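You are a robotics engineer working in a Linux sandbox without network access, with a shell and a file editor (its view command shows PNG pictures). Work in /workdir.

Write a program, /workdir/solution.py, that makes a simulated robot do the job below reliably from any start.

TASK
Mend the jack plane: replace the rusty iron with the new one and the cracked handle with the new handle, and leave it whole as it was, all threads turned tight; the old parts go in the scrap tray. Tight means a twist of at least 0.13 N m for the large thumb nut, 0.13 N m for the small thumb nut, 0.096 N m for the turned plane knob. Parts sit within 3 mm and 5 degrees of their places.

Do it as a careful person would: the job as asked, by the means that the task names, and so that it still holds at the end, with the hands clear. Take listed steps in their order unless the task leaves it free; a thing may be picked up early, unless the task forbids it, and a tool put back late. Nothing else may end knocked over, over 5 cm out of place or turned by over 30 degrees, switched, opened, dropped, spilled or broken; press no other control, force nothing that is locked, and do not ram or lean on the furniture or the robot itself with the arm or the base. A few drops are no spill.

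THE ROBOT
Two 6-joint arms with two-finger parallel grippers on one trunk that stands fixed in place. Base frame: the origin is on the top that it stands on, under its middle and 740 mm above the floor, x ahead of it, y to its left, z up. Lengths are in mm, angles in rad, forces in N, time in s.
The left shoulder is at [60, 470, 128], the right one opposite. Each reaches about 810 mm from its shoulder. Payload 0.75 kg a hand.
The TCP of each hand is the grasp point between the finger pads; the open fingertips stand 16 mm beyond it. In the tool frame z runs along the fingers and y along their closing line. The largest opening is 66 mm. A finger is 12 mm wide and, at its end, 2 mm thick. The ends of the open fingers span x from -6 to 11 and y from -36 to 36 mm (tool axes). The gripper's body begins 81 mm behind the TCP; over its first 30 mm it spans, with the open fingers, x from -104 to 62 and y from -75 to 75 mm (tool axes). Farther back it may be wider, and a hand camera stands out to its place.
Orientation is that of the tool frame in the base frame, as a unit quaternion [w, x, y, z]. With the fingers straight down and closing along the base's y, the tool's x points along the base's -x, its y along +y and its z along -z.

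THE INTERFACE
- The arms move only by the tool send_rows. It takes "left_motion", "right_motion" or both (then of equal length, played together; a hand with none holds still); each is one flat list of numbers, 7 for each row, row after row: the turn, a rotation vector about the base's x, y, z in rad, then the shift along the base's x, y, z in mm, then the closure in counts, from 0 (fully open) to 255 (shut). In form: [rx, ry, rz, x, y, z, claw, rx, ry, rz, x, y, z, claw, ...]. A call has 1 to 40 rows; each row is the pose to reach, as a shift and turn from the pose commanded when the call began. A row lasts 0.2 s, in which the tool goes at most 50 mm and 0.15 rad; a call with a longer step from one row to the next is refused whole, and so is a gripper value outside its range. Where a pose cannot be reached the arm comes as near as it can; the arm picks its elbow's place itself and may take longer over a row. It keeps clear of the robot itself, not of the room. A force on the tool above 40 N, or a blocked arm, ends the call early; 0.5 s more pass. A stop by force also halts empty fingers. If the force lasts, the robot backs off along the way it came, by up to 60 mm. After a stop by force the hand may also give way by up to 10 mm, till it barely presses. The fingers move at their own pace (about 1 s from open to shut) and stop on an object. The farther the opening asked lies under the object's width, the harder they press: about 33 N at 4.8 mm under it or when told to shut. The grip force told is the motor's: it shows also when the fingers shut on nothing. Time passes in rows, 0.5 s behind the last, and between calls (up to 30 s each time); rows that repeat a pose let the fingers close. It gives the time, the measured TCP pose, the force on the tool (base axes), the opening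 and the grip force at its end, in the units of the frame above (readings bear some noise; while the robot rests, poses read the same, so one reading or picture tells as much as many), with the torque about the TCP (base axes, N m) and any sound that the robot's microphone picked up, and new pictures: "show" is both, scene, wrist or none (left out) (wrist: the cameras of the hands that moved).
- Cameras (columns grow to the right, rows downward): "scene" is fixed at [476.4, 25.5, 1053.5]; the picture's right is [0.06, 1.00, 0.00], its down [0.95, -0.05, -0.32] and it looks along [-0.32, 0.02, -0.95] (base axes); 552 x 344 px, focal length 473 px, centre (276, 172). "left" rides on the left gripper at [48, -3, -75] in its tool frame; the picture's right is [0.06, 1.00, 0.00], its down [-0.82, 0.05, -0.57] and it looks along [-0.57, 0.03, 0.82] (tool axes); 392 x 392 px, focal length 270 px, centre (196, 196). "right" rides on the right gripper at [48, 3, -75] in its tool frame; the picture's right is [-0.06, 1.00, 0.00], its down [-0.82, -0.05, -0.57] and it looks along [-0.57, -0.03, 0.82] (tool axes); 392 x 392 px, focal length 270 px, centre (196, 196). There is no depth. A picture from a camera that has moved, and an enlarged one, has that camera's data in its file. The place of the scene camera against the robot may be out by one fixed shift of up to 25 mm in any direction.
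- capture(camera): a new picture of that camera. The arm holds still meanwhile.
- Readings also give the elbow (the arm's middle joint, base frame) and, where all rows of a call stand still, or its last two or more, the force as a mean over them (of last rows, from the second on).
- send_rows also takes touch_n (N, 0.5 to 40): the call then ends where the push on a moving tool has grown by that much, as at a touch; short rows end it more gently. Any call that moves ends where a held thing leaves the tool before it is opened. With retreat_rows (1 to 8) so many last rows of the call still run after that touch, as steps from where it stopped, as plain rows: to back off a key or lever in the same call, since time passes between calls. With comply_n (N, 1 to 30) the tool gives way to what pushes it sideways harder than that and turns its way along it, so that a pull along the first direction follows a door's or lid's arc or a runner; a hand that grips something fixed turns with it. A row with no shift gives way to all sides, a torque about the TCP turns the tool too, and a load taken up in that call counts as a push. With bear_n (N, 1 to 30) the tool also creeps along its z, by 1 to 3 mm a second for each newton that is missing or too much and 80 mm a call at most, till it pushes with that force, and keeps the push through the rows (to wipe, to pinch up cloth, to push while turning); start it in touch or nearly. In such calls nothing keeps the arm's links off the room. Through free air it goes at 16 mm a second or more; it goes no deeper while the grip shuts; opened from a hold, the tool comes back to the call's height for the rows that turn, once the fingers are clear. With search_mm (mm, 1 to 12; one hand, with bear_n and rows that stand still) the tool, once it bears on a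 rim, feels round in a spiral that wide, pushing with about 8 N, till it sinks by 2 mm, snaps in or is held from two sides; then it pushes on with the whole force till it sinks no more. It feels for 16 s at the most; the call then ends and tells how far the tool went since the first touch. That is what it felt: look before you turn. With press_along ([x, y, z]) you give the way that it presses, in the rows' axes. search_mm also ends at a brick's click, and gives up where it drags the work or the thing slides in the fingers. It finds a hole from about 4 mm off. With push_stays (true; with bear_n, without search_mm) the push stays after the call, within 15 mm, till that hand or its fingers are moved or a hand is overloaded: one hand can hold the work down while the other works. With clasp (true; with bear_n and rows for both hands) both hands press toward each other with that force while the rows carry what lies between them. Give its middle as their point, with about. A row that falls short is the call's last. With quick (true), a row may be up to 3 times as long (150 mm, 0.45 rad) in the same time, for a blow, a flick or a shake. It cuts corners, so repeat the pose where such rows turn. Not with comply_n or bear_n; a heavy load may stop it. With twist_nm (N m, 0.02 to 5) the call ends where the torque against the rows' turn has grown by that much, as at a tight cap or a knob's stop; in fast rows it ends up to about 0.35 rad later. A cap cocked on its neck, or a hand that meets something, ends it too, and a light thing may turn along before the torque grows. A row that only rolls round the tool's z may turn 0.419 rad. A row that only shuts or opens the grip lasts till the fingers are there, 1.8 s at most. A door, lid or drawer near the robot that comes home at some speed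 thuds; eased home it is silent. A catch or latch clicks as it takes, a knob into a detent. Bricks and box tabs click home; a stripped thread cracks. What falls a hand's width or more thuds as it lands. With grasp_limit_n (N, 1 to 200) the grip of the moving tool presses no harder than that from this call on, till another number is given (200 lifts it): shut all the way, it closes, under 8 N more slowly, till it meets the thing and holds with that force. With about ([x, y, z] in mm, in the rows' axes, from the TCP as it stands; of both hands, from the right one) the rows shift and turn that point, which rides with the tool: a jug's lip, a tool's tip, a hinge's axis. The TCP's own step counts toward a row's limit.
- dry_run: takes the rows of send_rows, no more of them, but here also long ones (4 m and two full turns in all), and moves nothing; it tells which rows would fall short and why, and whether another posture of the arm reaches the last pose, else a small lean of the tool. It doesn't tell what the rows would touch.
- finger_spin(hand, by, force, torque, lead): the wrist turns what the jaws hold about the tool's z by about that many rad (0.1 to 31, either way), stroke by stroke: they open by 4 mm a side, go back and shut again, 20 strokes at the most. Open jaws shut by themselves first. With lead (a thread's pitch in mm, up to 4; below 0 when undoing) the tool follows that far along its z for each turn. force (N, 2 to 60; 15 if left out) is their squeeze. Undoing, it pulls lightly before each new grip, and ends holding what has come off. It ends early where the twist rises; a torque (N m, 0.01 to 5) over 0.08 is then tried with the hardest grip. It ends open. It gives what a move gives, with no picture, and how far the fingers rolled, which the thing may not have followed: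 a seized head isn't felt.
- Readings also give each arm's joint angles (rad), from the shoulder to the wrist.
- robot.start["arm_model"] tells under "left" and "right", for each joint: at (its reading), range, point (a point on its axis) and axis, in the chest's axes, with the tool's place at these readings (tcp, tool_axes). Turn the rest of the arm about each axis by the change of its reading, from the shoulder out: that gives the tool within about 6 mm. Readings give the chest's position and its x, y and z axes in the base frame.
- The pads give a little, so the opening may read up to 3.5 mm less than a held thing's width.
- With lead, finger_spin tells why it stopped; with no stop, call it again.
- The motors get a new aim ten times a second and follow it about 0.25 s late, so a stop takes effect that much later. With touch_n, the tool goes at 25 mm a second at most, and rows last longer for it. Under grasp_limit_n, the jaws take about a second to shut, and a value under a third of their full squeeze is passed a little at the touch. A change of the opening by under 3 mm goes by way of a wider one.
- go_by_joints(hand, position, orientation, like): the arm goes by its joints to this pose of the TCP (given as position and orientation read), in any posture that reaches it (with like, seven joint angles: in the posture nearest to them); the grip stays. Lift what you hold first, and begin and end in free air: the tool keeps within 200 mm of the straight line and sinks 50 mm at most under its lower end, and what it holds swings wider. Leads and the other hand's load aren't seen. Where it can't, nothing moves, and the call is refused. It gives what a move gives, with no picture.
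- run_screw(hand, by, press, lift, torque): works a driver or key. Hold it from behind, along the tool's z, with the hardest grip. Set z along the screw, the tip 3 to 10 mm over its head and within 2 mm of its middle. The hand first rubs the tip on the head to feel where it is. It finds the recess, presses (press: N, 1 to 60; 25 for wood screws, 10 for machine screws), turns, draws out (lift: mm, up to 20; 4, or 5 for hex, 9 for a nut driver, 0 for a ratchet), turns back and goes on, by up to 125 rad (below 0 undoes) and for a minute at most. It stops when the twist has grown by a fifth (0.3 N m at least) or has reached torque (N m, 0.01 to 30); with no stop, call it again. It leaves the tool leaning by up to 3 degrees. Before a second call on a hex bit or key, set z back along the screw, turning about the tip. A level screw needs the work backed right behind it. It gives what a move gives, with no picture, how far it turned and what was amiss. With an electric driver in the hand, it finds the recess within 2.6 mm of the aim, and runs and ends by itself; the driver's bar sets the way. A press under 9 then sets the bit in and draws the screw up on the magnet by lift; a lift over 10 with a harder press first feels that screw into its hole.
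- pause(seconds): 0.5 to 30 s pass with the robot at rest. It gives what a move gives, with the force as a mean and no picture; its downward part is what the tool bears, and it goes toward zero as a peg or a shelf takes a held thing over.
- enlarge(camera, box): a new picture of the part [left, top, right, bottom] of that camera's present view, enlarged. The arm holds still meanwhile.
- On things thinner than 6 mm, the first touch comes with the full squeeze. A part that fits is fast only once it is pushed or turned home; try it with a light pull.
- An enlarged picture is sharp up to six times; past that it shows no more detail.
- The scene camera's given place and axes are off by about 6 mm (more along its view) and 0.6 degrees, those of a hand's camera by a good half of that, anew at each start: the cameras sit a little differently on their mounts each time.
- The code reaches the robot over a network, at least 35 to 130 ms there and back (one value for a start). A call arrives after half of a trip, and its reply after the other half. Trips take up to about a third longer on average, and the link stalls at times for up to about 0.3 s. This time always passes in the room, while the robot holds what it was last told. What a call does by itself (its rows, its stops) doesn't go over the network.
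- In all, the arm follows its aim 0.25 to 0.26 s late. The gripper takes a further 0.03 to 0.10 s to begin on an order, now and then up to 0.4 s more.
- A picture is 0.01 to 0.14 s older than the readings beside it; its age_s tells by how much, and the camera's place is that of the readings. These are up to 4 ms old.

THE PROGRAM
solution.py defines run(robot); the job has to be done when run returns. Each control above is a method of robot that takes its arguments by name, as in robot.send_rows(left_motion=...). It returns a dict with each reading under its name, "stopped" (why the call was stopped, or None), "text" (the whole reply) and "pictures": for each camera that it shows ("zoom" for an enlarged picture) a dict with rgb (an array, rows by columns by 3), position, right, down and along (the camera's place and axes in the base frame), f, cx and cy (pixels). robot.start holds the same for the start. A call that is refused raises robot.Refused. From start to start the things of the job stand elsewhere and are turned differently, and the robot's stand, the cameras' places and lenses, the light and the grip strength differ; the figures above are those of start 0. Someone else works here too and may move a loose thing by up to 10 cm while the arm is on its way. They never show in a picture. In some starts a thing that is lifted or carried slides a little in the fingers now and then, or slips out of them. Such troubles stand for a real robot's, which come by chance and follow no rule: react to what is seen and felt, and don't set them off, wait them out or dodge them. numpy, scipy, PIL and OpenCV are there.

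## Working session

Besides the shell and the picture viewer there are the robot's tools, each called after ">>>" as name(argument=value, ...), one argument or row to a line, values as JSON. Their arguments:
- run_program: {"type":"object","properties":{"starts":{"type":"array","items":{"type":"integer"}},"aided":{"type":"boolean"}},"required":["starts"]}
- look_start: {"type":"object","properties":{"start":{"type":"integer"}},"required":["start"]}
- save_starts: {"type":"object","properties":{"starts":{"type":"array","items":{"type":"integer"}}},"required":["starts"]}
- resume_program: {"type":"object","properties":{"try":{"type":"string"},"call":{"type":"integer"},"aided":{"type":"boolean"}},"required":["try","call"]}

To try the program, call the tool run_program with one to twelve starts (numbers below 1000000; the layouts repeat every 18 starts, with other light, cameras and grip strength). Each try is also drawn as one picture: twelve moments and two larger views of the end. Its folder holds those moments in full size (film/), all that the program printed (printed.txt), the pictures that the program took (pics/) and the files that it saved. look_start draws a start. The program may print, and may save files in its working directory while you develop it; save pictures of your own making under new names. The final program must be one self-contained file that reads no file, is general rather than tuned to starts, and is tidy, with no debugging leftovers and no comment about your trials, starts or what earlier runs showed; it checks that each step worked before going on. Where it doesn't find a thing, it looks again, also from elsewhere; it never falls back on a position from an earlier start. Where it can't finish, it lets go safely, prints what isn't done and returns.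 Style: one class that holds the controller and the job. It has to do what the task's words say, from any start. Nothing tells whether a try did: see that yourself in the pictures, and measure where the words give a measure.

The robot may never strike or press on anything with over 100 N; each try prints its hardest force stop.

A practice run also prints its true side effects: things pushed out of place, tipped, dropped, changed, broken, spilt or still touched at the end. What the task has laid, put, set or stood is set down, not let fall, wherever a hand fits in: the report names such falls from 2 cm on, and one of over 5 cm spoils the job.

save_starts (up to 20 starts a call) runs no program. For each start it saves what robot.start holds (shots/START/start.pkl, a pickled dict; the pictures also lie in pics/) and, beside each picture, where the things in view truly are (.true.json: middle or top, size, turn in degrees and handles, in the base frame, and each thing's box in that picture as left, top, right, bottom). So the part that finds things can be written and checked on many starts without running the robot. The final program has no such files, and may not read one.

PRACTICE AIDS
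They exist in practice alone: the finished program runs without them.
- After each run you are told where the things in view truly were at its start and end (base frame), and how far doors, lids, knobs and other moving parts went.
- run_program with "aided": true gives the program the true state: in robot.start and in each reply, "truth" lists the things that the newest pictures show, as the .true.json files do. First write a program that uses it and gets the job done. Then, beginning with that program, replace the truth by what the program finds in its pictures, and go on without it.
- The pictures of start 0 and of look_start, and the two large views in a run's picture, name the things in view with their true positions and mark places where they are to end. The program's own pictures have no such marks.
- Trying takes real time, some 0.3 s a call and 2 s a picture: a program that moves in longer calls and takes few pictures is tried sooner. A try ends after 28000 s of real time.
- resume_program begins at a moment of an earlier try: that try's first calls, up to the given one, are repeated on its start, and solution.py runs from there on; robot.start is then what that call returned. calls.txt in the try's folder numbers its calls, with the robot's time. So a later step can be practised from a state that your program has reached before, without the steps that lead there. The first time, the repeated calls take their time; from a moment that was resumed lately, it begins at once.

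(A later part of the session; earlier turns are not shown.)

```bash
cd /workdir && sed -n 320,630p src/e_work.py
```

```text
            self.lay_out(name, (self.place_of(name) + seats[0])[:2, 3] / 2,
                         lambda place: self.plan(name, targets, 3, place=place))
            choice = self.plan(name, targets, 3)
        if choice is None:
            raise RuntimeError(f"there is no way to bring the {name} to its seat")
        self.pick(choice[0], name, choice[1])
        return choice[0]

    def over_seat(self, hand, name, height, aside=(0, 0), yaw=0.0):
        """The tool's pose that holds the load so high over its seat; a nut keeps the turn that it has."""
        seat, grip = self.places["plane"] @ pose((*aside, height)) @ PARTS[name]["seat"], self.held[hand][1]
        if name not in self.turns:
            return seat @ pose(yaw=yaw) @ inv(grip)
        return seat @ gripping((0, 0, -FINGERTIP), heading(inv(seat) @ self.tool(hand)) + 180) @ pose(-grip[:3, 3])

    def thread(self, hand, name, depth, attempt, **options):
        """Feeds the load's hole so far over the end of its bolt, a little aside on later attempts.

        The shoulder alone makes the last of the way, since each further joint would scatter it sideways."""
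        entry = PARTS[name]["entry"]
        inward = unit(moved(inv(self.places["plane"]), (*SHOULDERS[hand], 0))[:2] - PARTS[name]["seat"][:2, 3])
        aside = 0.4 * inward + moved(pose(yaw=137 * attempt), (0.75 * np.sqrt(max(attempt - 1, 0)), 0, 0))[:2]
        self.glide(hand, self.over_seat(hand, name, entry + 5), 8)
        self.look(hand, "plane")
        joints = self.reach(hand, self.over_seat(hand, name, entry - 1, aside), self.joints(hand))
        self.settle(hand, self.tool(hand, self.dipped(hand, joints, -4.5)), 0.45, self.held[hand][1][:3, 3], 10)
        self.play(hand, [self.dipped(hand, self.joints(hand), self.height(name) - entry + depth)], 2.5, **options)

    def lower(self, hand, name, height, pace, yaw=0.0):
        """Lowers the load along its bolt; gives how far it stays over that height."""
        self.glide(hand, self.over_seat(hand, name, height, yaw=yaw), pace)
        self.look(hand, "plane")
        return self.height(name) - height

    def jiggle(self, hand, name, height, pace, allowance):
        """Lowers the load to that height, and turns it to and fro about its bolt if it catches on the way."""
        for yaw in (0, 2, 0, -2, 0, 4, 0, -4, 0):
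            if self.lower(hand, name, height, pace, yaw) < allowance and yaw == 0:
                return
        raise RuntimeError(f"the {name} does not go down to its seat")

    def verify(self, hand, name):
        """Checks that a part sits on its seat, from several sides if one look leaves doubt."""
        place = self.gauge(name, self.look(hand, "plane"))
        if place is None or not self.seated(name, place, 1.6 if name in self.turns else 1):
            self.assume(name, self.place_of(name) if place is None else place, 3, 3)
            if not self.study(hand, name):
                self.lost.add(name)
            if name not in self.fitted or self.slack(name) > 2.5:
                raise RuntimeError(f"the {name} does not sit right")

    # ----------------------------------------------------------------------- threads
    def wrist_for(self, name):
        """The hand that works a thread best, and the range of its last joint there."""
        place = self.places["plane"] @ PARTS[name]["seat"]
        swings = {hand: self.swing(hand, name) for hand in self.held or HANDS}
        hand = max(swings, key=lambda hand: min(np.ptp(swings[hand]), 4) - norm(place[:2, 3] - SHOULDERS[hand]) / 60
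                   - 99 * (np.ptp(swings[hand]) < 0.75))
        if np.ptp(swings[hand]) < 0.75:
            raise RuntimeError(f"there is no room to turn the {name}")
        return hand, *swings[hand]

    def round_grip(self, hand, name, angle, height=0.0):
        """The tool's pose on a seated nut or knob, so high over the usual grip, with the last joint at that angle."""
        seat, grip = self.places["plane"] @ PARTS[name]["seat"], pose((0, 0, height)) @ PARTS[name]["grips"][0][0]
        for yaw in (0, 180):
            joints = self.solve(hand, seat @ grip @ pose(yaw=yaw))
            if joints is not None:
                return grip @ pose(yaw=yaw + np.degrees(joints[5] - angle))
        raise RuntimeError(f"the {hand} arm cannot reach the {name}")

    def regrip(self, hand, name, angle, force=200):
        """Opens, turns the wrist back to that angle, centres the fingers anew and shuts them."""
        self.set_opening(hand, PARTS[name]["width"] + GAPE)
        if self.adrift[hand]:
            self.anchor(hand)
        self.roll(hand, angle)
        self.look(hand, "plane")
        grip = self.round_grip(hand, name, self.joints(hand)[5], self.slack(name))
        self.settle(hand, self.place_of(name) @ grip, 0.7)
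        self.close(hand, name, PARTS[name]["width"], force)

    def tug(self, hand):
        """Pulls a nut lightly upward; tells whether it came free, and else goes back."""
        tool, aim = self.tool(hand), self.aims[hand]
        if all(self.pull(hand, pose((0, 0, height)) @ tool, relax=False) for height in (7, 15)):
            return True
        self.send(hand, [(self.aims[hand] + aim) / 2, aim, aim])
        return False

    def unscrew(self, name):
        """Runs a nut off its bolt and lifts it; one that is at the thread's end already is tried with a pull first."""
        hand, low, high = self.wrist_for(name)
        self.approach(hand, name, self.round_grip(hand, name, low, self.slack(name)))
        self.close(hand, name, PARTS[name]["width"])
        self.turns[name] = self.slack(name) / PITCH
        for stroke in range(int(2 * TURNS * 2 * np.pi / (high - low))):
            if stroke or self.turns[name] < TURNS - 0.5:
                self.roll(hand, high)
                self.turns[name] += (high - low) / (2 * np.pi)
            grip = inv(self.tool(hand)) @ pose((0, 0, self.slack(name))) @ self.place_of(name)
            if self.turns[name] > TURNS - 0.5 and self.tug(hand):
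                self.take(hand, name, self.tool(hand) @ grip)
                self.rise(hand, 12)
                self.look(hand, "plane")
                return
            self.regrip(hand, name, low)
        raise RuntimeError(f"the {name} does not come off")

    def start_nut(self, name):
        """Sets a nut on its bolt and turns it till the thread has it; gives the hand and the range of its wrist."""
        entry, seat = PARTS[name]["entry"], PARTS[name]["seat"]
        self.fetch(name, [self.places["plane"] @ seat @ pose(yaw=yaw) for yaw in range(0, 360, 45)])
        hand, low, high = self.wrist_for(name)
        self.travel(hand, self.places["plane"] @ seat @ self.round_grip(hand, name, low, entry + 25))
        for angle in ((low + high) / 2, high):
            self.look(hand, "plane")
            self.roll(hand, angle)
        self.look(hand, "plane")
        for attempt in range(9):
            self.thread(hand, name, entry - TURNS * PITCH + 4, attempt, relax=False)
            self.roll(hand, low, 0.3)
            self.ease(hand)
            if not self.tug(hand):
                del self.held[hand]
                self.fitted.add(name)
                self.turns[name] = TURNS - (high - low) / (2 * np.pi)
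                return hand, low, high
            self.roll(hand, high)
        raise RuntimeError(f"the thread does not take the {name}")

    def wring(self, hand, needed):
        """Turns the wrist on in steps that shrink as the twist grows; gives the greatest twist that lasted."""
        twists = [0.0] * 4
        while len(twists) < 22 and np.mean(twists[-4:]) < 2 * needed:
            step = np.clip(1000 * (3.3 * needed - twists[-1]) / STIFFNESS[5], 0, 0.025)
            self.send(hand, [self.aims[hand] - step * np.eye(6)[5]] * 2)
            twists.append(self.now[hand + "_torque"][2])
        return np.convolve(twists, np.ones(4) / 4).max()

    def tighten(self, hand, name, angle):
        """Turns a nut or the knob in short strokes with the full grip; tells whether it has got tight.

        It has once it bears twice the twist that it needs, or, where the fingers slip before that, a third
        more than it needs in several strokes."""
        needed, firm = PARTS[name]["torque"], 0
        for stroke in range(8):
            self.regrip(hand, name, angle)
            twist = self.wring(hand, needed)
            self.turns[name] -= (angle - self.joints(hand)[5]) / (2 * np.pi)
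            firm += twist > 1.35 * needed
            if twist >= 2 * needed or firm == 4:
                self.set_opening(hand, PARTS[name]["width"] + GAPE)
                self.rise(hand, 35)
                return True
            if stroke > 0 and twist < 0.6 * needed:
                break
        return False

    # ----------------------------------------------------------------------- the steps
    def stand_up(self, name):
        if tilt(self.place_of(name)) > 10 or self.held:
            self.pictures = []
            self.lay_out(name, self.place_of(name)[:2, 3])

    def set_aside(self, name):
        if name in self.fitted and name in self.turns:
            self.unscrew(name)
        if not self.lies_ready(name):
            self.lay_out(name, self.place_of(name)[:2, 3])

    def scrap(self, name):
        """Takes an old part to the tray, if need be by way of a spot that the other hand reaches."""
        if self.in_tray(name):
            return
        spots = self.tray_spots(name, posture(name, self.place_of(name))[0])
        if not self.move(name, spots, 3 if self.on_bolt(name) else np.inf, support="tray"):
            spots = self.tray_spots(name, PARTS[name]["lying"])
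            self.lay_out(name, (self.places["tray"] + self.place_of(name))[:2, 3] / 2,
                         lambda place: self.plan(name, spots, place=place))
            self.move(name, spots, support="tray")
        if not self.in_tray(name):
            raise RuntimeError(f"the {name} is not in the tray")

    def fit(self, name):
        """Puts an iron, the cap or a handle over its bolt and down on its seat."""
        if name in self.fitted:
            return
        entry, hand = PARTS[name]["entry"], self.fetch(name, [self.places["plane"] @ PARTS[name]["seat"]])
        self.travel(hand, self.over_seat(hand, name, entry + 20))
        self.look(hand, "plane")
        for attempt in range(9):
            self.thread(hand, name, 5, attempt)
            if self.lower(hand, name, entry - 9, 3) < 3.7:
                break
        else:
            raise RuntimeError(f"the {name} does not go over its bolt")
        for height in (*np.arange(entry - 17, 20, -25), 14, 6):
            self.jiggle(hand, name, height, 6, 3)
            self.settle(hand, self.over_seat(hand, name, height), 0.5, self.held[hand][1][:3, 3], 3)
        self.jiggle(hand, name, -2, 3, 4)
        self.fitted.add(name)
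        self.let_go(hand)
        self.verify(hand, name)

    def screw_on(self, name):
        """Runs a nut or the knob home and turns it tight."""
        if name in self.fitted and name != "knob" and abs(self.turns[name]) > 2.5:
            self.unscrew(name)
        if name in self.fitted:
            hand, low, high = self.wrist_for(name)
            self.approach(hand, name, self.round_grip(hand, name, high, self.slack(name)))
        else:
            hand, low, high = self.start_nut(name)
        home = self.turns[name] == 0
        while not (home and self.tighten(hand, name, min(high, (low + high) / 2 + 0.25))):
            if self.turns[name] < -4:
                raise RuntimeError(f"the {name} does not run home")
            self.regrip(hand, name, high, 16)
            home = not self.roll(hand, low, 0.3 if self.turns[name] > 1.5 else 0.15, twist_nm=0.09)
            self.turns[name] -= (high - self.joints(hand)[5]) / (2 * np.pi)
        if self.turns[name] > 2.5:
            raise RuntimeError(f"the {name} jams on its bolt")
        self.turns[name] = 0.0
        if name != "knob":
            self.verify(hand, name)

    # ----------------------------------------------------------------------- the whole
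    def back_off(self):
        """Gets the working hand clear after a mishap."""
        hand = self.busy
        if hand in self.held and not self.holds(hand):
            self.lose(hand)
        if hand not in self.held and self.claws[hand] == 255:
            self.set_opening(hand, self.opening(hand) + GAPE)
        if self.adrift[hand]:
            self.anchor(hand)
        if hand in self.held:
            self.lift(hand)
        elif self.clearance(self.tool(hand), self.opening(hand), self.obstacles()) < 25:
            self.draw_back(hand, 55)

    def recover(self, name, tries):
        """Finds again what has been lost; if nothing has, starts afresh with the part that was being worked on."""
        if self.busy:
            self.back_off()
        if name and not self.lost:
            if self.held:
                self.lay_out(name, self.place_of(name)[:2, 3])
            if tries > 1 and name in self.fitted - {"knob"}:
                self.assume(name, self.place_of(name), 3, 3)
            self.lost = {"plane", name} - self.fitted
        if name and tries > 1:
            self.lost.add("plane")
        if "new iron" in self.lost and "rest" in self.places:
            self.lost.add("rest")
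        for thing in sorted(self.lost, key=("plane", "tray", *PARTS, "rest").index):
            self.search(thing)

    def attempt(self, step, name):
        """Does a step, and after a mishap recovers and tries again; tells whether it got done."""
        for tries in range(7):
            try:
                if tries:
                    self.recover(name, tries)
                step(name) if name else step()
                return True
            except (RuntimeError, ValueError, LookupError, self.robot.Refused) as mishap:
                print(f"Mishap: {mishap}.")
        return False

    def unload(self):
        """Sets down at a free spot what a hand still holds."""
        for hand, (name, _) in list(self.held.items()):
            for rest in resting(name):
                if self.on_bolt(name) or self.move(name, self.spots(name, self.tool(hand)[:2, 3], rest)):
                    break

    def withdraw(self):
        """Lowers a load that has found no spot till it rests, lets go of it, and takes the hands away from the work."""
        for hand in list(self.held):
            while self.now[hand + "_contact_force"][2] < 6 and self.tool(hand)[2, 3] > FINGERTIP:
                self.rise(hand, -8)
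            self.let_go(hand)
        if self.busy:
            self.back_off()
            self.park(self.busy)

    def mend(self):
        """Does the job. The large nut is tightened once more at the end, since what it clamps may have settled."""
        steps = [(self.survey, None), (self.stand_up, "new handle"), (self.locate, "new iron"),
                 (self.set_aside, "large nut"), (self.set_aside, "cap"), (self.scrap, "rusty iron"),
                 (self.fit, "new iron"), (self.fit, "cap"), (self.screw_on, "large nut"),
                 (self.set_aside, "small nut"), (self.scrap, "cracked handle"), (self.fit, "new handle"),
                 (self.screw_on, "small nut"), (self.screw_on, "knob"), (self.screw_on, "large nut")]
        while steps and self.attempt(*steps[0]):
            del steps[0]
        for step in (self.unload, self.withdraw):
            self.lost.clear()
            self.attempt(step, None)
        undone = ", ".join(f"{step.__name__.replace('_', ' ')} {name or 'the bench'}" for step, name in steps)
        print(f"Not done: {undone}." if undone else "The plane is mended.")


def run(robot):
    PlaneMender(robot).mend()
```

```bash
cd /workdir && cat src/x_dbg.py src/x_bolt.py; ls runs/050_start248 | head -100 | tr '\n' ' '; sed -n 215,260p runs/050_start248/log.txt | cut -c1-200
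```

```text
# ---- development only
import pickle, time, traceback, builtins, base64
np.set_printoptions(suppress=True, linewidth=200, precision=2)
DBG = {"n": 0, "log": [], "m": None, "tag": "", "quiet": 0, "k": 0, "out": open('log.txt', 'w')}
def dprint(*a): builtins.print(*a, file=DBG['out'], flush=True)
def print(*a):
    m = DBG['m']; dprint('!!!!', *a); builtins.print(f"[{m.robot.n}]", *a)
    if 'Mishap' in str(a[0]): dprint(''.join(traceback.format_exc().split('\n')[1::1][k] + '\n' for k, l in enumerate(traceback.format_exc().split('\n')[1:]) if 'File' in l and ', in g' not in l).replace('File', '').replace('solution.py', ''))
def ddraw(c, mesh, view, cover, tag, s=2):
    im = cv2.resize(np.ascontiguousarray(c['rgb']), None, fx=s, fy=s, interpolation=cv2.INTER_CUBIC)
    for u, v in (outline(c, mesh, view, cover, 3, 3000)['places'] + .5) * s - .5:
        cv2.circle(im, (int(u * 16), int(v * 16)), 12, (0, 255, 255), -1, cv2.LINE_AA, 4)
    cv2.putText(im, tag, (5, 18), 0, .6, (255, 255, 0), 2)
    cv2.imwrite(f"o{DBG['n']:03d}.jpg", im[..., ::-1]); DBG['n'] += 1
_best_fit = best_fit
def best_fit(picture, mesh, centre, spread, cover=None, starts=1):
    r = _best_fit(picture, mesh, centre, spread, cover, starts); d = step_of(inv(centre) @ r[0])
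    if 'candidates' not in DBG['tag'] and 'tumbled' not in DBG['tag'] and 'poise' not in DBG['tag']:
        dprint(f"   fit o{DBG['n']:03d} {DBG['tag']} share {r[1]:.2f} step", np.degrees(d[:3]).round(1), d[3:].round(1))
        ddraw(picture, mesh, r[0], cover, f"{DBG['n']} {DBG['tag']} {r[1]:.2f}")
    return r
class Spy:
    def __init__(s, robot): s.r = robot; s.start = robot.start; s.Refused = robot.Refused; s.n = 0
    def __getattr__(s, k):
        f = getattr(s.r, k)
        def g(**kw):
            r = f(**kw); s.n += 1
            DBG['log'].append((s.n, k, {a: b for a, b in kw.items()}, {a: b for a, b in r.items() if a not in ('pictures',)}))
            odd = [l for l in r.get('text', '').split('\n') if not l.startswith(('left_', 'right_', 'chest', 'time', 'left joints', 'right joints', 'truth', 'picture'))]
            if r.get('stopped') or k != 'dry_run' and any('heard' in l or 'leant' in l or 'press' in l or 'reach' in l for l in odd): dprint(f'  [{s.n}]', k, {a: b for a, b in kw.items() if 'motion' not in a}, 'STOP', ' / '.join(odd)[:300])
            return r
        return g
def wrap(name, show=lambda *a, **k: ''):
    f = getattr(PlaneMender, name)
    def g(self, *a, **k):
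        DBG['tag'] = name + ' ' + ' '.join(x for x in a if isinstance(x, str))
        tag = DBG['tag']; n0 = self.robot.n
        r = f(self, *a, **k); DBG['tag'] = ''
        t = show(self, r, *a, **k)
        if t is not None: dprint(f"[{n0}-{self.robot.n} t{self.now['time']:.0f}]", tag, t)
        return r
    g.__name__ = name
    setattr(PlaneMender, name, g)
def _miss(self, r, hand, goal, *a, **k):
    g = gap(self.tool(hand), goal)
    return f"at {goal[:3, 3].round(0)} miss {np.degrees(g[:3]).round(1)} {g[3:].round(1)} F {self.now[hand + '_contact_force']} w {self.opening(hand)}"
def _pl(P): return f"{P[:3, 3].round(1)} y{heading(P):.1f} t{tilt(P):.1f}"
TN = {'rest': 'iron rest', 'plane': 'jack plane', 'tray': 'scrap tray', 'new iron': 'new iron', 'new handle': 'new handle', 'cap': 'lever cap', 'large nut': 'large thumb nut', 'small nut': 'small thumb nut', 'rusty iron': 'rusty iron', 'cracked handle': 'cracked handle', 'knob': 'turned plane knob'}
def tru(m, *names):
    return ' | '.join(f"{t['name'][:9]} {t['centre']} {t['yaw']} {t['tilt']}".replace('.0', '') for t in m.now.get('truth', []) if 'centre' in t and t['name'] in [TN.get(n) for n in names])
for _n in ('settle', 'glide', 'travel'): wrap(_n, _miss)
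wrap('thread', lambda m, r, hand, name, *a, **k: f"h {m.height(name):.1f} off {(inv(m.places['plane'] @ PARTS[name]['seat']) @ m.place_of(name))[:2, 3].round(1)} F {m.now[hand + '_contact_force']}")
for _n in ('confirm', 'inspect'): wrap(_n, lambda *a, **k: None)
wrap('candidates', lambda m, r, name, *a: ' ; '.join(_pl(c[0]) for c in r[:3]) + ' TRUE ' + tru(m, name))
wrap('study', lambda m, r, hand, name: f"{r} {_pl(m.place_of(name))} fitted {name in m.fitted} TRUE {tru(m, name)}")
wrap('gauge', lambda m, r, name, *a: 'None' if r is None else _pl(inv(m.places['plane'] @ PARTS[name]['seat']) @ r))
wrap('plan', lambda m, r, *a, **k: None if 'place' in k else 'None' if r is None else f"{r[0]} tool tilt {180 - tilt(m.place_of(a[0]) @ r[1]):.0f} -> {_pl(r[2])}")
wrap('chart', lambda m, r, *a: cv2.imwrite('chart.png', np.uint8(np.clip(128 + m.margins, 0, 255) * (abs(m.margins) > 6))) and str([m.arms[h]['elbow room'] for h in HANDS]))
wrap('look', lambda m, r, hand, name: tru(m, name, DBG.get('part')) + (f" grip {np.degrees(turn_of(inv(DBG['g0']) @ m.held[hand][1])).round(1)} {m.held[hand][1][:3, 3].round(1)} h {m.height(m.held[hand][0]):.1f}" if hand in m.held else ''))
wrap('take', lambda m, r, hand, *a: DBG.update(g0=m.held[hand][1]) or str(m.held[hand][1][:3, 3]))
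wrap('tug', lambda m, r, hand: f"{r} F {m.now[hand + '_contact_force']}")
wrap('close', lambda m, r, hand, *a: f"w {m.opening(hand)} G {m.now[hand + '_grasp_force']}")
wrap('roll', lambda m, r, hand, *a, **k: f"{r} j5 {m.joints(hand)[5]:.3f} lag {m.aims[hand][5] - m.joints(hand)[5]:.3f} Tz {m.now[hand + '_torque'][2]} F {m.now[hand + '_contact_force']} turns {m.turns.get(DBG.get('part'), 0):.2f}")
wrap('anchor', lambda m, r, hand: f"{m.tool(hand)[:3, 3]} F {m.now[hand + '_contact_force']}")
wrap('poise', lambda m, r, name, *a: f"{_pl(r)} {tru(m, name)}")
wrap('tumbled', lambda m, r, name, *a: ' ; '.join(_pl(c[0]) for c in r[:2]))
wrap('wrist_for', lambda m, r, *a: f"{r[0]} {r[1]:.1f} {r[2]:.1f}")
def save(m, name):
    pickle.dump((DBG['k'], m.robot.n, {a: b for a, b in m.__dict__.items() if a not in ('robot', 'now', 'grips')} | ({'pictures': []} if DBG['k'] > 2 else {'pictures': [{a: b for a, b in p.items() if a not in ('soft', 'tones')} for p in m.pictures]}), DBG.get('g0')), open(name, 'wb'))
_attempt, _recover = PlaneMender.attempt, PlaneMender.recover
def attempt(m, step, name):
    k = DBG['k']
    if k < DBG.get('first', 0) or (k >= globals().get('LAST', 99) and step.__name__ != 'withdraw'): DBG['k'] += 1; return True
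    save(m, f'state{k}.pkl'); DBG['part'] = name
    dprint(f'==== {k} {step.__name__} {name} call {m.robot.n} t {m.now["time"]} real {time.strftime("%X")}')
    if DBG.pop('recover', 0): m.recover(name)
    r = _attempt(m, step, name); DBG['k'] += 1
    return r
def recover(m, name, tries=1):
    save(m, f"state{DBG['k']}r{m.robot.n}.pkl"); dprint('---- recover', name, m.lost); _recover(m, name, tries)
PlaneMender.attempt, PlaneMender.recover = attempt, recover
def run(robot):
    if "STATE" in globals():
        m = PlaneMender.__new__(PlaneMender); m.robot = Spy(robot); m.now = robot.start
        DBG['first'], m.robot.n, d, DBG['g0'] = pickle.loads(base64.b64decode(STATE)); m.failures = Counter(); m.widths = {h: PARTS[n]["width"] - 1.5 for h, (n, _) in d["held"].items()}; m.__dict__.update(d); m.grips = {name: [grip for grip in part["grips"] if passes(name, grip[0])] for name, part in PARTS.items()}; DBG['recover'] = globals().get('RECOVER', 0)
    else: m = PlaneMender(Spy(robot))
    DBG['m'] = m
    try:
        exp(m) if 'exp' in globals() else m.mend()
        if 'after' in globals(): after(m)
    except Exception: builtins.print(traceback.format_exc()[-1500:]); dprint(traceback.format_exc()); save(m, 'crash.pkl')
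    pickle.dump(DBG['log'], open('log.pkl', 'wb'))
wrap('wring', lambda m, r, hand, *a: f"{r:.2f} j5 {m.joints(hand)[5]:.3f} F {m.now[hand + '_contact_force']} G {m.now[hand + '_grasp_force']} " + ' '.join(f"{x[3][hand + '_torque'][2]:.2f}" for x in DBG['log'][-18:]) + ' ' + tru(m, 'plane', DBG['part']))


def _drop(m, hand, why):
    name = m.held[hand][0]
    DBG.setdefault('drops', []).append((name, why))
    w = 255 * (1 - (m.opening(hand) + 8) / 66); h = m.height(name)
    m.now = m.robot.send_rows(**{hand + '_motion': np.ravel([np.r_[np.zeros(6), max(w, 0)]] * 3).tolist()})
    m.rise(hand, 5)
    m.set_opening(hand, 0 if h > 30 and 'handle' not in name else m.opening(hand))
    raise RuntimeError(f"INJECTED drop of {name} at {why}, height {h:.0f}")
_pull, _lower, _thread = PlaneMender.pull, PlaneMender.lower, PlaneMender.thread
def _dice(m, name):
    return np.random.default_rng([int(m.robot.start['pictures']['scene']['rgb'].sum()), len(name), ord(name[0])]).random()
def pull(m, hand, goal, **o):
    r = _pull(m, hand, goal, **o); name = m.held.get(hand, [None])[0]
    if name in ('cap', 'rusty iron', 'cracked handle') and (name, 'lift') not in DBG.get('drops', []) and m.on_bolt(name) and m.height(name) > (0.3 + 0.75 * _dice(m, name)) * PARTS[name]['entry']:
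        _drop(m, hand, 'lift')
    return r
def lower(m, hand, name, *a, **o):
    r = _lower(m, hand, name, *a, **o)
    if name not in m.turns and (name, 'fit') not in DBG.get('drops', []) and _dice(m, name + 'x') > 0.4: _drop(m, hand, 'fit')
    return r
def thread(m, hand, name, depth, attempt, **o):
    if name not in m.turns and (name, 'fit') not in DBG.get('drops', []) and _dice(m, name + 'x') <= 0.4: _drop(m, hand, 'fit')
    return _thread(m, hand, name, depth, attempt, **o)
PlaneMender.pull, PlaneMender.lower, PlaneMender.thread = pull, lower, thread
calls.txt chart.png film.png log.pkl log.txt o000.jpg o001.jpg o002.jpg o003.jpg o004.jpg o005.jpg o006.jpg o007.jpg o008.jpg o009.jpg o010.jpg o011.jpg o012.jpg o013.jpg o014.jpg o015.jpg o016.jpg o017.jpg o018.jpg o019.jpg o020.jpg o021.jpg o022.jpg o023.jpg o024.jpg o025.jpg o026.jpg o027.jpg o028.jpg o029.jpg o030.jpg o031.jpg o032.jpg o033.jpg o034.jpg o035.jpg o036.jpg o037.jpg o038.jpg o039.jpg o040.jpg o041.jpg o042.jpg o043.jpg o044.jpg o045.jpg o046.jpg o047.jpg o048.jpg o049.jpg o050.jpg o051.jpg o052.jpg o053.jpg o054.jpg o055.jpg o056.jpg o057.jpg o058.jpg o059.jpg o060.jpg o061.jpg o062.jpg o063.jpg o064.jpg o065.jpg o066.jpg o067.jpg o068.jpg o069.jpg o070.jpg o071.jpg o072.jpg o073.jpg o074.jpg o075.jpg o076.jpg o077.jpg o078.jpg o079.jpg o080.jpg o081.jpg o082.jpg o083.jpg o084.jpg o085.jpg o086.jpg o087.jpg o088.jpg printed.txt solution.py state0.pkl state1.pkl state2.pkl state3.pkl [200-201 t502] glide right at [99. 63. 36.] miss [ 0.4  0.2 -0.1] [0.  0.9 1. ] F [0.3, -2.8, -0.5] w 60.2
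   fit o061 confirm plane share 0.92 step [ 0.   0.1 -0. ] [ 0.2  0.2 -0.3]
[201-202 t502] look right plane jack plan [110, 35, 54] 99 0 | rusty iro [113, 18, 16] 99 12
[202-204 t505] settle right at [99. 64. 36.] miss [-0.  -0.  -0.1] [ 0.5 -0.2 -0.9] F [-0.1, 1.9, -0.4] w 60.2
[204-205 t507] close right rusty iron w 46.6 G 30.6
[205-205 t507] take right rusty iron [51.31 -0.2  10.84]
[205-206 t509] glide right at [98. 64. 53.] miss [-0.1  0.1 -0.1] [-0.6 -0.5  0.9] F [-0.7, 2.4, -1.8] w 46.6
[206-207 t511] glide right at [98. 64. 66.] miss [-0.1 -0.  -0.1] [-0.  -0.4  0.8] F [0.2, 2.7, -2.5] w 46.6
[207-208 t514] glide right at [98. 64. 79.] miss [ 0.1 -0.1 -0.2] [0.2 0.4 0.4] F [-0.9, -0.8, -3.0] w 46.6
[208-209 t516] glide right at [98. 64. 91.] miss [ 0.1 -0.2 -0.2] [ 0.  -0.6  1.2] F [0.1, 2.6, -2.0] w 46.6
   fit o062 inspect  share 1.00 step [0.1 0.4 0.2] [-0.2  0.1  0.1]
[210-211 t522] travel right at [ 213. -183.   67.] miss [-0.3  0.4 -0.2] [-0.8 -0.1 -1.3] F [0.0, -1.0, -2.4] w 46.6
   fit o063 inspect  share 1.00 step [ 0.2 -0.6  0. ] [ 0.1 -0.  -0.3]
   fit o064 confirm tray share 0.51 step [-0.  -0.   0.2] [ 1.2 -0.2 -0.5]
   fit o065 confirm tray share 0.51 step [-0.  -0.   0.1] [ 1.2 -0.1 -0.5]
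!!!! Mishap: the tray is not where it was.
   "", line 2037, in attempt
   "", line 1948, in scrap
   "", line 1740, in move
   "", line 1717, in put
   "", line 1143, in look

---- recover rusty iron {'tray'}
[212-213 t525] glide right at [ 214. -183.   84.] miss [ 0.3 -0.1 -0. ] [-0.2  0.4  0.8] F [-0.4, -0.3, -3.2] w 46.6
[213-214 t527] glide right at [ 214. -183.   96.] miss [ 0.1  0.1 -0.1] [-0.5 -0.1  0.4] F [0.8, 0.0, -3.8] w 46.6
[214-215 t529] glide right at [ 214. -183.  108.] miss [ 0.1  0.2 -0.2] [-1.  -0.2  1.1] F [0.7, 2.8, -1.5] w 46.6
[215-216 t535] travel right at [ 223. -235.  296.] miss [ 0.2  0.3 -0.1] [-1.4 -0.2  0.2] F [1.4, 1.2, -0.9] w 46.6
[217-217 t536] candidates tray  TRUE scrap tra [160, -230, 14] 90 0
[217-219 t550] travel right at [ 123. -183.  256.] miss [-0.1 -0.  -0. ] [ 0.7 -1.7  1.1] F [-0.3, 2.0, -1.6] w 46.6
[220-220 t551] candidates tray  TRUE scrap tra [160, -230, 14] 90 0
[220-222 t567] travel right at [ 186. -178.  276.] miss [0.  0.2 0.1] [-0.7 -0.2 -0.6] F [0.1, -0.5, -3.1] w 46.6
[223-223 t567] candidates tray  TRUE scrap tra [160, -230, 14] 90 0
[223-224 t570] travel right at [ 201. -207.  236.] miss [-0.1  0.4 -0.1] [-1.4 -0.8  0.2] F [0.7, 0.1, -2.0] w 46.6
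[225-225 t571] candidates tray  TRUE scrap tra [160, -230, 14] 90 0
[225-228 t596] travel right at [ 300. -410.  316.] miss [-0.2  0.2 -0.3] [ 0.1 -1.2 -0.3] F [0.2, 1.1, -0.7] w 46.6
[229-229 t597] candidates tray  TRUE scrap tra [160, -230, 14] 90 0
[229-230 t602] travel right at [ 270. -120.  316.] miss [-0.4 -0.1 -0.1] [ 0.6 -0.4 -0.7] F [1.6, 2.3, 0.1] w 46.6
[231-231 t602] candidates tray  TRUE scrap tra [160, -230, 14] 90 0
[231-233 t615] travel right at [ 180. -210.  316.] miss [ 0.1  0.3 -0.3] [-0.1 -0.2  0.2] F [-0.2, 2.3, -1.2] w 46.6
[234-234 t616] candidates tray  TRUE scrap tra [160, -230, 14] 90 0
[234-235 t619] travel right at [ 290. -120.  316.] miss [ 0.1  0.4 -0.1] [-0.8  1.6 -2.4] F [-0.2, -1.3, -4.0] w 46.6
[236-236 t620] candidates tray  TRUE scrap tra [160, -230, 14] 90 0
[236-237 t624] travel right at [ 290. -330.  316.] miss [0.  0.3 0.1] [-1.2 -0.8 -0.1] F [1.0, 0.4, -0.8] w 46.6
[238-238 t624] candidates tray  TRUE scrap tra [160, -230, 14] 90 0
[239-240 t634] travel right at [ 310. -430.  316.] miss [0.1 0.  0. ] [1.2 0.6 0.5] F [0.0, -0.1, -3.1] w 46.6
[239-241 t640] travel left at [300. 410. 316.] miss [-0.   0.3 -0. ] [ 0.7 -0.5 -0.5] F [1.1, 0.5, 0.8] w 65.7
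```

```bash
cd /workdir && cat src/c_find.py; grep -n "tray" src/b_parts.py src/a_geom.py
```

```text
# --------------------------------------------------------------------------- finding things
NEUTRAL = np.array([0.095, 0.045])  # log(red / green) and log(blue / green) of grey, against the mat
HUES = {MAT: -NEUTRAL, RED: np.array([0.8, -0.1]), WOOD: np.array([0.36, -0.32]), RUST: np.array([0.42, -0.22]),
        BRASS: np.array([0.17, -0.4])}
CELL = 5.0
GRID = np.stack(np.meshgrid(np.arange(-260, 500, CELL), np.arange(-620, 620, CELL), indexing="ij"), axis=-1)


def fit_mount(shots, mount):
    """The camera's pose on the tool that best explains pictures of the fingers at known openings."""
    sets, centre, best = [], inv(mount), (mount, 0.0)
    for picture, opening in shots:
        mesh = finger_mesh(opening)
        tips = np.minimum(mesh["a"][:, 2], mesh["b"][:, 2]) > -31
        mesh.update({key: mesh[key][tips] for key in ("a", "b", "one", "two", "sharp", "tone")})
        sets.append((dict(picture, rgb=picture["rgb"][:round(picture["cy"] + 0.24 * picture["f"])]), mesh))
    for shift in product((0, -3, 3), (0, -3, 3), (0, -6, 6)):
        view, spread, shares = pose(shift) @ centre, camera_spread(centre, 0.35, (2.5, 2.5, 5)), []
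        for picture, mesh in sets:
            view, share, spread = fit_edges([picture], mesh, view, spread, None, (8, 4, 2), None if shares else centre)
            shares.append(share)
        best = max(best, (inv(view), np.mean(shares)), key=lambda fit: fit[1])
        if best[1] > 0.97:
            break
    return best


def silhouette(picture, mesh, margin=0, tone=None):
    """The pixels that a mesh in the camera's frame covers, or only its faces of one tone, with a margin."""
    mask = np.zeros(picture["rgb"].shape[:2], np.uint8)
    shown = (mesh["triangles"][..., 2].min(axis=1) > 5) & ((mesh["paint"] == tone) | (tone is None))
    for corners in pixels(picture, mesh["triangles"][shown]):
        cv2.fillConvexPoly(mask, np.clip(corners, -9000, 9000).round().astype(np.int32), 1)
    return cv2.dilate(mask, np.ones((2 * margin + 1,) * 2, np.uint8)) > 0


def from_above(picture, camera, image, height=0.0):
    """An image of the picture's size laid on the grid at that height; zero where the camera sees it badly or not."""
    points = np.dstack([GRID, np.full(GRID.shape[:2], height)])
    seen = moved(inv(camera), points)
    places = pixels(picture, seen)
    steep = norm(points[..., :2] - camera[:2, 3], axis=2) < 2.2 * (camera[2, 3] - height)
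    return sampled(image.astype(np.float32), places) * (within(picture, places) & (seen[..., 2] > 20) & steep)


def tone_maps(picture, camera, blind):
    """How well each pixel suits each tone, from 0 to 1. The greenest of the bench near the robot is the mat."""
    logs = np.log(cv2.GaussianBlur(picture["rgb"].astype(np.float32), (0, 0), 0.9) + 4)
    colours = np.dstack([logs[..., 0] - logs[..., 1], logs[..., 2] - logs[..., 1], logs[..., 1]])
    bench = from_above(picture, camera, ~blind & (colours[..., 2] > 3.6)) * (norm(GRID / (1, 1.7), axis=2) < 360) > 0.99
    samples = np.stack([from_above(picture, camera, colours[..., k])[bench] for k in range(3)], axis=1)
    samples = samples if len(samples) > 20 else colours.reshape(-1, 3)
    redness = samples @ (2, 1, 0)
    colours -= np.median(samples[redness <= np.percentile(redness, 8) + 0.08], axis=0)
    chroma, brightness = colours[..., :2] - NEUTRAL, colours[..., 2]
    maps = {}
    for tone, hue in HUES.items():
        depth = np.clip(chroma @ hue / (hue @ hue), 0.6, 1.4)[..., None]
        maps[tone] = np.exp(-(norm(chroma - depth * hue, axis=2) / (0.06 + 0.07 * norm(hue))) ** 4)
    colourless = norm(chroma, axis=2) < 0.17
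    maps[MAT] *= (chroma @ unit(NEUTRAL) < -0.5 * norm(NEUTRAL)) & (logs.min(axis=2) < 5.46)
    maps[GREY] = colourless * (1 - maps[MAT]) * (brightness > -1)
    maps[STEEL] = maps[GREY] * np.clip(2 + 3 * brightness, 0, 1)
    maps[ASH] = maps[GREY] * np.clip(chroma @ (20, -20) - 0.1, 0, 1)
    maps[PALE] = maps[GREY] * (brightness > 0.3)
    maps[DARK] = maps[PLAIN] = colourless * np.clip(-1 - 5 * brightness, 0, 1)
    return {tone: suits.astype(np.float16) for tone, suits in maps.items()}


def probes(mesh):
    """Points, tones and weights by which to spot a thing from above: some on each of its tones, some round it."""
    surface = skin(mesh, 3.0)
    points, paint = surface["points"], surface["paint"]
    near = cKDTree(points[:, :2]).query(points[:, :2], 12)[1]
    shown = paint[near[np.arange(len(points)), points[near, 2].argmax(axis=1)]] == paint
    groups = [(points[shown & (paint == tone)], tone) for tone in set(paint[shown])]
    groups = [(group[::1 + len(group) // 60], tone) for group, tone in groups if len(group) > 30 and tone != PLAIN]
    around = (points[::7, None, :2] + circle(11, 0, 8)[:, :2]).reshape(-1, 2)
    around = around[cKDTree(points[:, :2]).query(around)[0] > 9]
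    weights = [0.65 / len(groups)] * len(groups) + [0.35]
    groups.append((np.c_[around, np.zeros(len(around))][::1 + len(around) // 60], MAT))
    return [(point, tone, weight / len(group)) for (group, tone), weight in zip(groups, weights) for point in group]


def sightings(picture, camera, evidence, mesh, yaws):
    """The places where the tones speak most for a mesh that rests on the bench, with their scores."""
    marks, layers, scores = probes(mesh), {}, []
    for yaw in yaws:
        score, turn = np.zeros(GRID.shape[:2], np.float32), pose(yaw=yaw)[:2, :3] / CELL
        for point, tone, weight in marks:
            key = tone, round(point[2] / 8)
            if key not in layers:
                layer = from_above(picture, camera, evidence[tone], 8.0 * key[1])
                layer = (layer + cv2.dilate(layer, np.ones((3, 3)))) / 2
                layers[key] = np.pad(np.minimum(layer, 0.3 if tone == MAT else 1), 40)
            row, column = np.round(turn @ point + 40).astype(int)
            score += weight * layers[key][row:row + len(score), column:column + score.shape[1]]
        scores.append(score)
    scores, found = np.array(scores), []
    for _ in range(4):
        turn, row, column = np.unravel_index(scores.argmax(), scores.shape)
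        found.append((scores.max(), pose((*GRID[row, column], 0), yaws[turn])))
        alike = abs((yaws - yaws[turn] + 180) % 360 - 180) < 35
        scores[alike, max(row - 5, 0):row + 6, max(column - 5, 0):column + 6] = -1
    return found


def coverage(views, surface, places):
    """How much a surface covers, at each of many places, of what speaks for it in the views, less what is against."""
    total = 0
    for picture, camera, evidence in views:
        seen = (inv(camera) @ places)[:, :3].transpose(0, 2, 1)
        points = surface["points"] @ seen[:, :3] + seen[:, 3:]
        areas = np.maximum(-(surface["facing"] @ seen[:, :3] * unit(points)).sum(axis=2), 0)
        spots = pixels(picture, points)
        total += (areas * sampled(evidence, spots) * within(picture, spots)).mean(axis=1)
    lowest = (places[:, 2, :3] @ surface["points"].T).min(axis=1) + places[:, 2, 3]
    return total + 0.02 * np.minimum(lowest + 3, 0)


def climb(score, places, widths, radius):
    """Steps each of the places uphill in the score, and drops the worst and the alike on the way; the best first."""
    dice = np.random.default_rng(0)
    for width in widths:
        ways = np.linalg.qr(dice.normal(size=(6, 6)))[0] * width * np.repeat((1, 0.7 * radius), 3)
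        steps = np.array([nudge(way) for way in (np.zeros(6), *ways, *-ways)])
        scores = np.array([score(places @ step) for step in steps])
        places = (places @ steps[scores.argmax(axis=0)])[np.argsort(-scores.max(axis=0))]
        alike = np.einsum("aij,bij->ab", places[:, :3, :3], places[:, :3, :3]) > 2.93
        places = places[~np.tril(alike, -1).any(axis=1)][:len(places) * 7 // 8 + 2]
    return places


def tumbles(views, surface, allowed):
    """Distinct places, in any posture, at which a surface best covers its tone in views from several sides."""
    middle, heights = surface["points"].mean(axis=0), np.arange(5, 110, 10)
    surface = dict(surface, points=surface["points"] - middle)
    score, radius = partial(coverage, views, surface), norm(surface["points"], axis=1).mean()
    votes = np.array([sum(cv2.GaussianBlur(from_above(picture, camera, np.maximum(evidence, -0.1), height), (0, 0),
                                           0.5 * radius / CELL) for picture, camera, evidence in views) * allowed
                      for height in heights])
    level, row, column = np.unravel_index(votes.argmax(), votes.shape)
    places = np.tile(pose((*GRID[row, column], heights[level])), (300, 1, 1))
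    places[:, :3, :3] = Rotation.from_quat(np.random.default_rng(0).normal(size=(300, 4))).as_matrix()
    places = climb(score, places, np.geomspace(0.5, 0.1, 20), radius)
    halves = [np.eye(4), *(nudge(np.r_[np.pi * axis, 0, 0, 0]) for axis in np.linalg.svd(surface["points"])[2])]
    places = np.array([place @ half for place in places[:8] for half in halves])
    return climb(score, places, np.geomspace(0.25, 0.02, 30), radius)[:10] @ pose(-middle)


def halved(picture):
    return dict(picture, rgb=cv2.resize(picture["rgb"], None, fx=0.5, fy=0.5, interpolation=cv2.INTER_AREA),
                **{key: picture[key] / 2 for key in ("f", "cx", "cy")})


def ribbing(picture, view):
    """How well the face that a nut turns to the camera bears out the view: only its top is ribbed up to the hole."""
    facing = -view[:3, 2] @ unit(view[:3, 3])
    rings = np.array([circle(radius, 13.5 * (facing > 0), 90) for radius in np.arange(4.4, 7, 0.4)])
    shades = cv2.GaussianBlur(np.log(picture["rgb"].mean(axis=2) + 4), (0, 0), 1)
    roughness = np.median(abs(np.diff(sampled(shades, pixels(picture, moved(view, rings))), axis=1)))
    return facing ** 3 * np.clip(np.log((roughness + 1e-4) / 0.012), -1, 1)


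def likeness(picture, evidence, mesh):
    """How well the tones in and round its silhouette bear out a mesh in the camera's frame, from -1 to 1."""
    tones = set(mesh["paint"])
    inside = silhouette(picture, mesh)
    agreed = np.max([np.where(silhouette(picture, mesh, 0, tone), evidence[tone], -1) for tone in tones], axis=0)
    beside = silhouette(picture, mesh, 6) & ~silhouette(picture, mesh, 2)
    if not inside.any() or not beside.any():
        return -1.0
    unlike = np.where(evidence[MAT] > 0, 1, -np.max([np.maximum(evidence[tone], 0) for tone in tones], axis=0))
    framed = within(picture, pixels(picture, mesh["a"])).mean()
    return framed * (0.6 * agreed[inside].mean() + 0.4 * unlike[beside].mean())
src/b_parts.py:56:def tray_mesh():
src/b_parts.py:135:MESHES = {"plane": body_mesh(), "tray": tray_mesh(), "rest": rest_mesh(), "stand": stand_mesh(),
```

```bash
cd /workdir && cat mont.py; sed -n 50,75p src/b_parts.py; grep -n "tray" runs/050_start248/log.txt | head -30 | cut -c1-180; cat off.py
```

```text
import sys, numpy as np
from PIL import Image
out=sys.argv[1]; n=int(sys.argv[2]); fs=sys.argv[3:]
ims=[Image.open(f).convert('RGB') for f in fs]
w=max(i.width for i in ims); h=max(i.height for i in ims)
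M=Image.new('RGB',(w*n,h*((len(ims)+n-1)//n)))
for k,i in enumerate(ims): M.paste(i,((k%n)*w,(k//n)*h))
import os
k=float(os.environ.get("S",1)); M.resize((int(M.width*k),int(M.height*k)),Image.LANCZOS).save(out)
def rest_mesh():
    """The new iron's rest: two rails and a low bar between them."""
    rails = [block((x - 4, x + 4), (-55, 55), (0, 12), GREY) for x in (-35, 35)]
    return joined(*rails, block((-31, 31), (-7, 7), (0, 4), GREY))


def tray_mesh():
    walls = [block((-85, 85), (y - 1.5, y + 1.5), (4, 28), GREY) for y in (-108.5, 108.5)]
    walls += [block((x - 1.5, x + 1.5), (-107, 107), (4, 28), GREY) for x in (-83.5, 83.5)]
    return joined(block((-85, 85), (-110, 110), (0, 4), GREY), *walls)


def stand_mesh(margin=0):
    """The robot's trunk and the feet of its arms, with the margin that the controller keeps round these."""
    trunk = loft([circle(radius, z) + (x, 0, 0) for radius, x, z in
                  ((46 + 0.7 * margin, 0, 0), (46 + 0.7 * margin, 0, 45), (40, 0, 55), (40, 0, 100), (26, -4, 101),
                   (26, -105, 500))], DARK)
    foot = lathe([(105 + margin, 0), (105 + margin, 22 + 2.3 * margin), (65 + margin, 23 + 2.3 * margin),
                  (65 + margin, 90 + margin), (50, 170)], DARK)
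    return joined(trunk, placed(foot, pose((60, 470, 0))), placed(foot, pose((60, -470, 0))))


def finger_mesh(opening):
    sections = ((15.2, 8.4, -1.5, 0, 1.8), (0, 11.4, -6.9, 1.44, 8.6), (-30, 17.4, -17.8, 4.4, 21.8),
                (-50, 21, -25, 6.4, 31))
    return joined(*[loft([[(x, side * (opening / 2 + y), z) for x, y in ((near, inner), (far, inner), (far, outer),
20:[41-41 t95] candidates tray [ 152.6 -240.9   -7.2] y89.8 t1.4 ; [ 152.6 -241.    -7.5] y-90.2 t1.6 ; [ 147.4 -235.6   -5.5] y-90.1 t0.6 TRUE scrap tra [160, -230, 14] 90 0
21:   fit o004 confirm tray share 0.95 step [-0.2  0.3  0.2] [ 1.1 -1.1 -4. ]
22:   fit o005 confirm tray share 0.95 step [ 0.2  0.2 -0. ] [-0.2  0.2 -0.7]
23:   fit o006 confirm tray share 0.87 step [ 0.   0.  -0.2] [-0.6 -1.  -0.8]
24:   fit o007 confirm tray share 0.80 step [ 0.2 -0.3  0.1] [ 4.2  4.3 -1.2]
25:   fit o008 confirm tray share 0.79 step [-0.6 -0.1 -0.2] [ 0.1 -6.5  1.7]
50:   fit o020 confirm tray share 0.89 step [-0.7 -1.   0.2] [ 3.3 -3.2  0.8]
52:   fit o021 confirm tray share 0.85 step [ 0.2 -0.4  0.2] [ 2.8 -1.1  2.9]
54:   fit o022 confirm tray share 0.78 step [0.1 0.  0. ] [ 0.6 -0.  -0. ]
55:[58-68 t224] study right tray True [ 153.1 -233.6   -0.1] y89.8 t0.1 fitted False TRUE scrap tra [160, -230, 14] 90 0
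228:   fit o064 confirm tray share 0.51 step [-0.  -0.   0.2] [ 1.2 -0.2 -0.5]
229:   fit o065 confirm tray share 0.51 step [-0.  -0.   0.1] [ 1.2 -0.1 -0.5]
230:!!!! Mishap: the tray is not where it was.
237:---- recover rusty iron {'tray'}
242:[217-217 t536] candidates tray  TRUE scrap tra [160, -230, 14] 90 0
244:[220-220 t551] candidates tray  TRUE scrap tra [160, -230, 14] 90 0
246:[223-223 t567] candidates tray  TRUE scrap tra [160, -230, 14] 90 0
248:[225-225 t571] candidates tray  TRUE scrap tra [160, -230, 14] 90 0
250:[229-229 t597] candidates tray  TRUE scrap tra [160, -230, 14] 90 0
252:[231-231 t602] candidates tray  TRUE scrap tra [160, -230, 14] 90 0
254:[234-234 t616] candidates tray  TRUE scrap tra [160, -230, 14] 90 0
256:[236-236 t620] candidates tray  TRUE scrap tra [160, -230, 14] 90 0
258:[238-238 t624] candidates tray  TRUE scrap tra [160, -230, 14] 90 0
261:[242-242 t641] candidates tray  TRUE scrap tra [160, -230, 14] 90 0
263:[244-244 t645] candidates tray  TRUE scrap tra [160, -230, 14] 90 0
265:[247-247 t658] candidates tray  TRUE scrap tra [160, -230, 14] 90 0
267:[249-249 t662] candidates tray  TRUE scrap tra [160, -230, 14] 90 0
269:[251-251 t667] candidates tray  TRUE scrap tra [160, -230, 14] 90 0
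270:!!!! Mishap: the tray is not to be found.
276:---- recover rusty iron {'tray'}
exec(open('/workdir/solution.py').read().split('# ---- development only')[0])
import pickle, time, glob, dev
np.set_printoptions(suppress=True, linewidth=200, precision=2)
GR = {name: [grip for grip in part["grips"] if passes(name, grip[0])] for name, part in PARTS.items()}
def state(run, k):
    k, n, d, g = pickle.load(open(f'/workdir/runs/{run}/state{k}.pkl', 'rb'))
    m = PlaneMender.__new__(PlaneMender); m.failures = Counter(); m.widths = {}; m.__dict__.update(d); m.grips = GR
    m.now = [r for r in pickle.load(open(f'/workdir/runs/{run}/log.pkl', 'rb')) if r[0] <= n and 'time' in r[3] and 'left_position' in r[3]][-1][3]
    return m
def shots(run):
    """(call, hand, reply, picture file) for each logged hand picture"""
    L = [(n, 'left' if 'left_motion' in kw else 'right', r) for n, k, kw, r in pickle.load(open(f'/workdir/runs/{run}/log.pkl', 'rb')) if kw.get('show') == 'wrist']
    fs = sorted((f for f in glob.glob(f'/workdir/runs/{run}/pics/*.png') if f.endswith(('left.png', 'right.png'))), key=lambda f: int(f.split('/')[-1].split('_')[0]))
    return [(*l, f) for l, f in zip(L, fs[-len(L):])]
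def draw(c, mesh, view, cover=None, s=2, im=None, col=(0, 255, 255)):
    if im is None: im = cv2.resize(c['rgb'], None, fx=s, fy=s, interpolation=cv2.INTER_CUBIC)
    for u, v in (outline(c, mesh, view, cover, 3, 3000)['places'] + .5) * s - .5: cv2.circle(im, (int(u * 16), int(v * 16)), 12, col, -1, cv2.LINE_AA, 4)
    return im
def fixarms(m, s):
    d = pickle.load(open(f'/workdir/runs/{s}/log.pkl', 'rb'))
    for h in HANDS:
        a = m.arms[h]
        if 'signs' not in a:
            g = np.sign([-a['axes'][0, 2], 1, 1, 1, 1, -a['axes'][5] @ a['tool'][:3, 2]]); a['signs'] = g; a['axes'] = a['axes'] * g[:, None]; a['at'] = a['at'] * g
            a['cross'] = np.cross(np.eye(3), a['axes'][:, None]); m.errors[h][:6] *= g
def why(m, hand, tool, opening, points, lift):
    j = m.solve(hand, tool)
    if j is None: return 'unreach'
    if m.solve(hand, pose((0, 0, lift)) @ tool, j) is None: return 'nolift'
    back = tool @ pose((0, 0, -70))
    r = [m.clearance(w, opening, points) for w in (tool, (tool + back) / 2, back, pose((0, 0, lift)) @ tool)]
    return f"room {np.round(r, 0)} back {m.solve(hand, back, j) is not None} tres {m.trespass(tool):.0f} j5 {j[5]:.1f} => {m.strain(hand, tool, opening, points, lift):.1f}"
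import json
from PIL import Image
def pics(run, m, lo, hi):
    out = []; now = m.now
    for n, hand, r, f in shots(run):
        if lo <= n <= hi:
            m.now = r; j = json.load(open(f[:-4] + '.json')); j = j.get('camera', j)
            out.append(dict(rgb=np.array(Image.open(f).convert('RGB')), f=j['f'], cx=j['cx'], cy=j['cy'], hand=hand, joints=m.joints(hand), opening=m.opening(hand), truth=r.get('truth'), n=n))
    m.now = now
    return out
def with_zoom(run, P):
    """adds the enlarged picture that followed each picture"""
    S = {n: f for n, h, r, f in shots(run)}
    for p in P:
        f = S[p['n']]; k = int(f.split('/')[-1].split('_')[0]); z = f'/workdir/runs/{run}/pics/{k + 1:03d}_zoom'
        if glob.glob(z + '.png'):
            j = json.load(open(z + '.json')); p['zoom'] = dict(rgb=np.array(Image.open(z + '.png').convert('RGB')), f=j['f'], cx=j['cx'], cy=j['cy'], hand=p['hand'], joints=p['joints'], opening=p['opening'])
    return P
```

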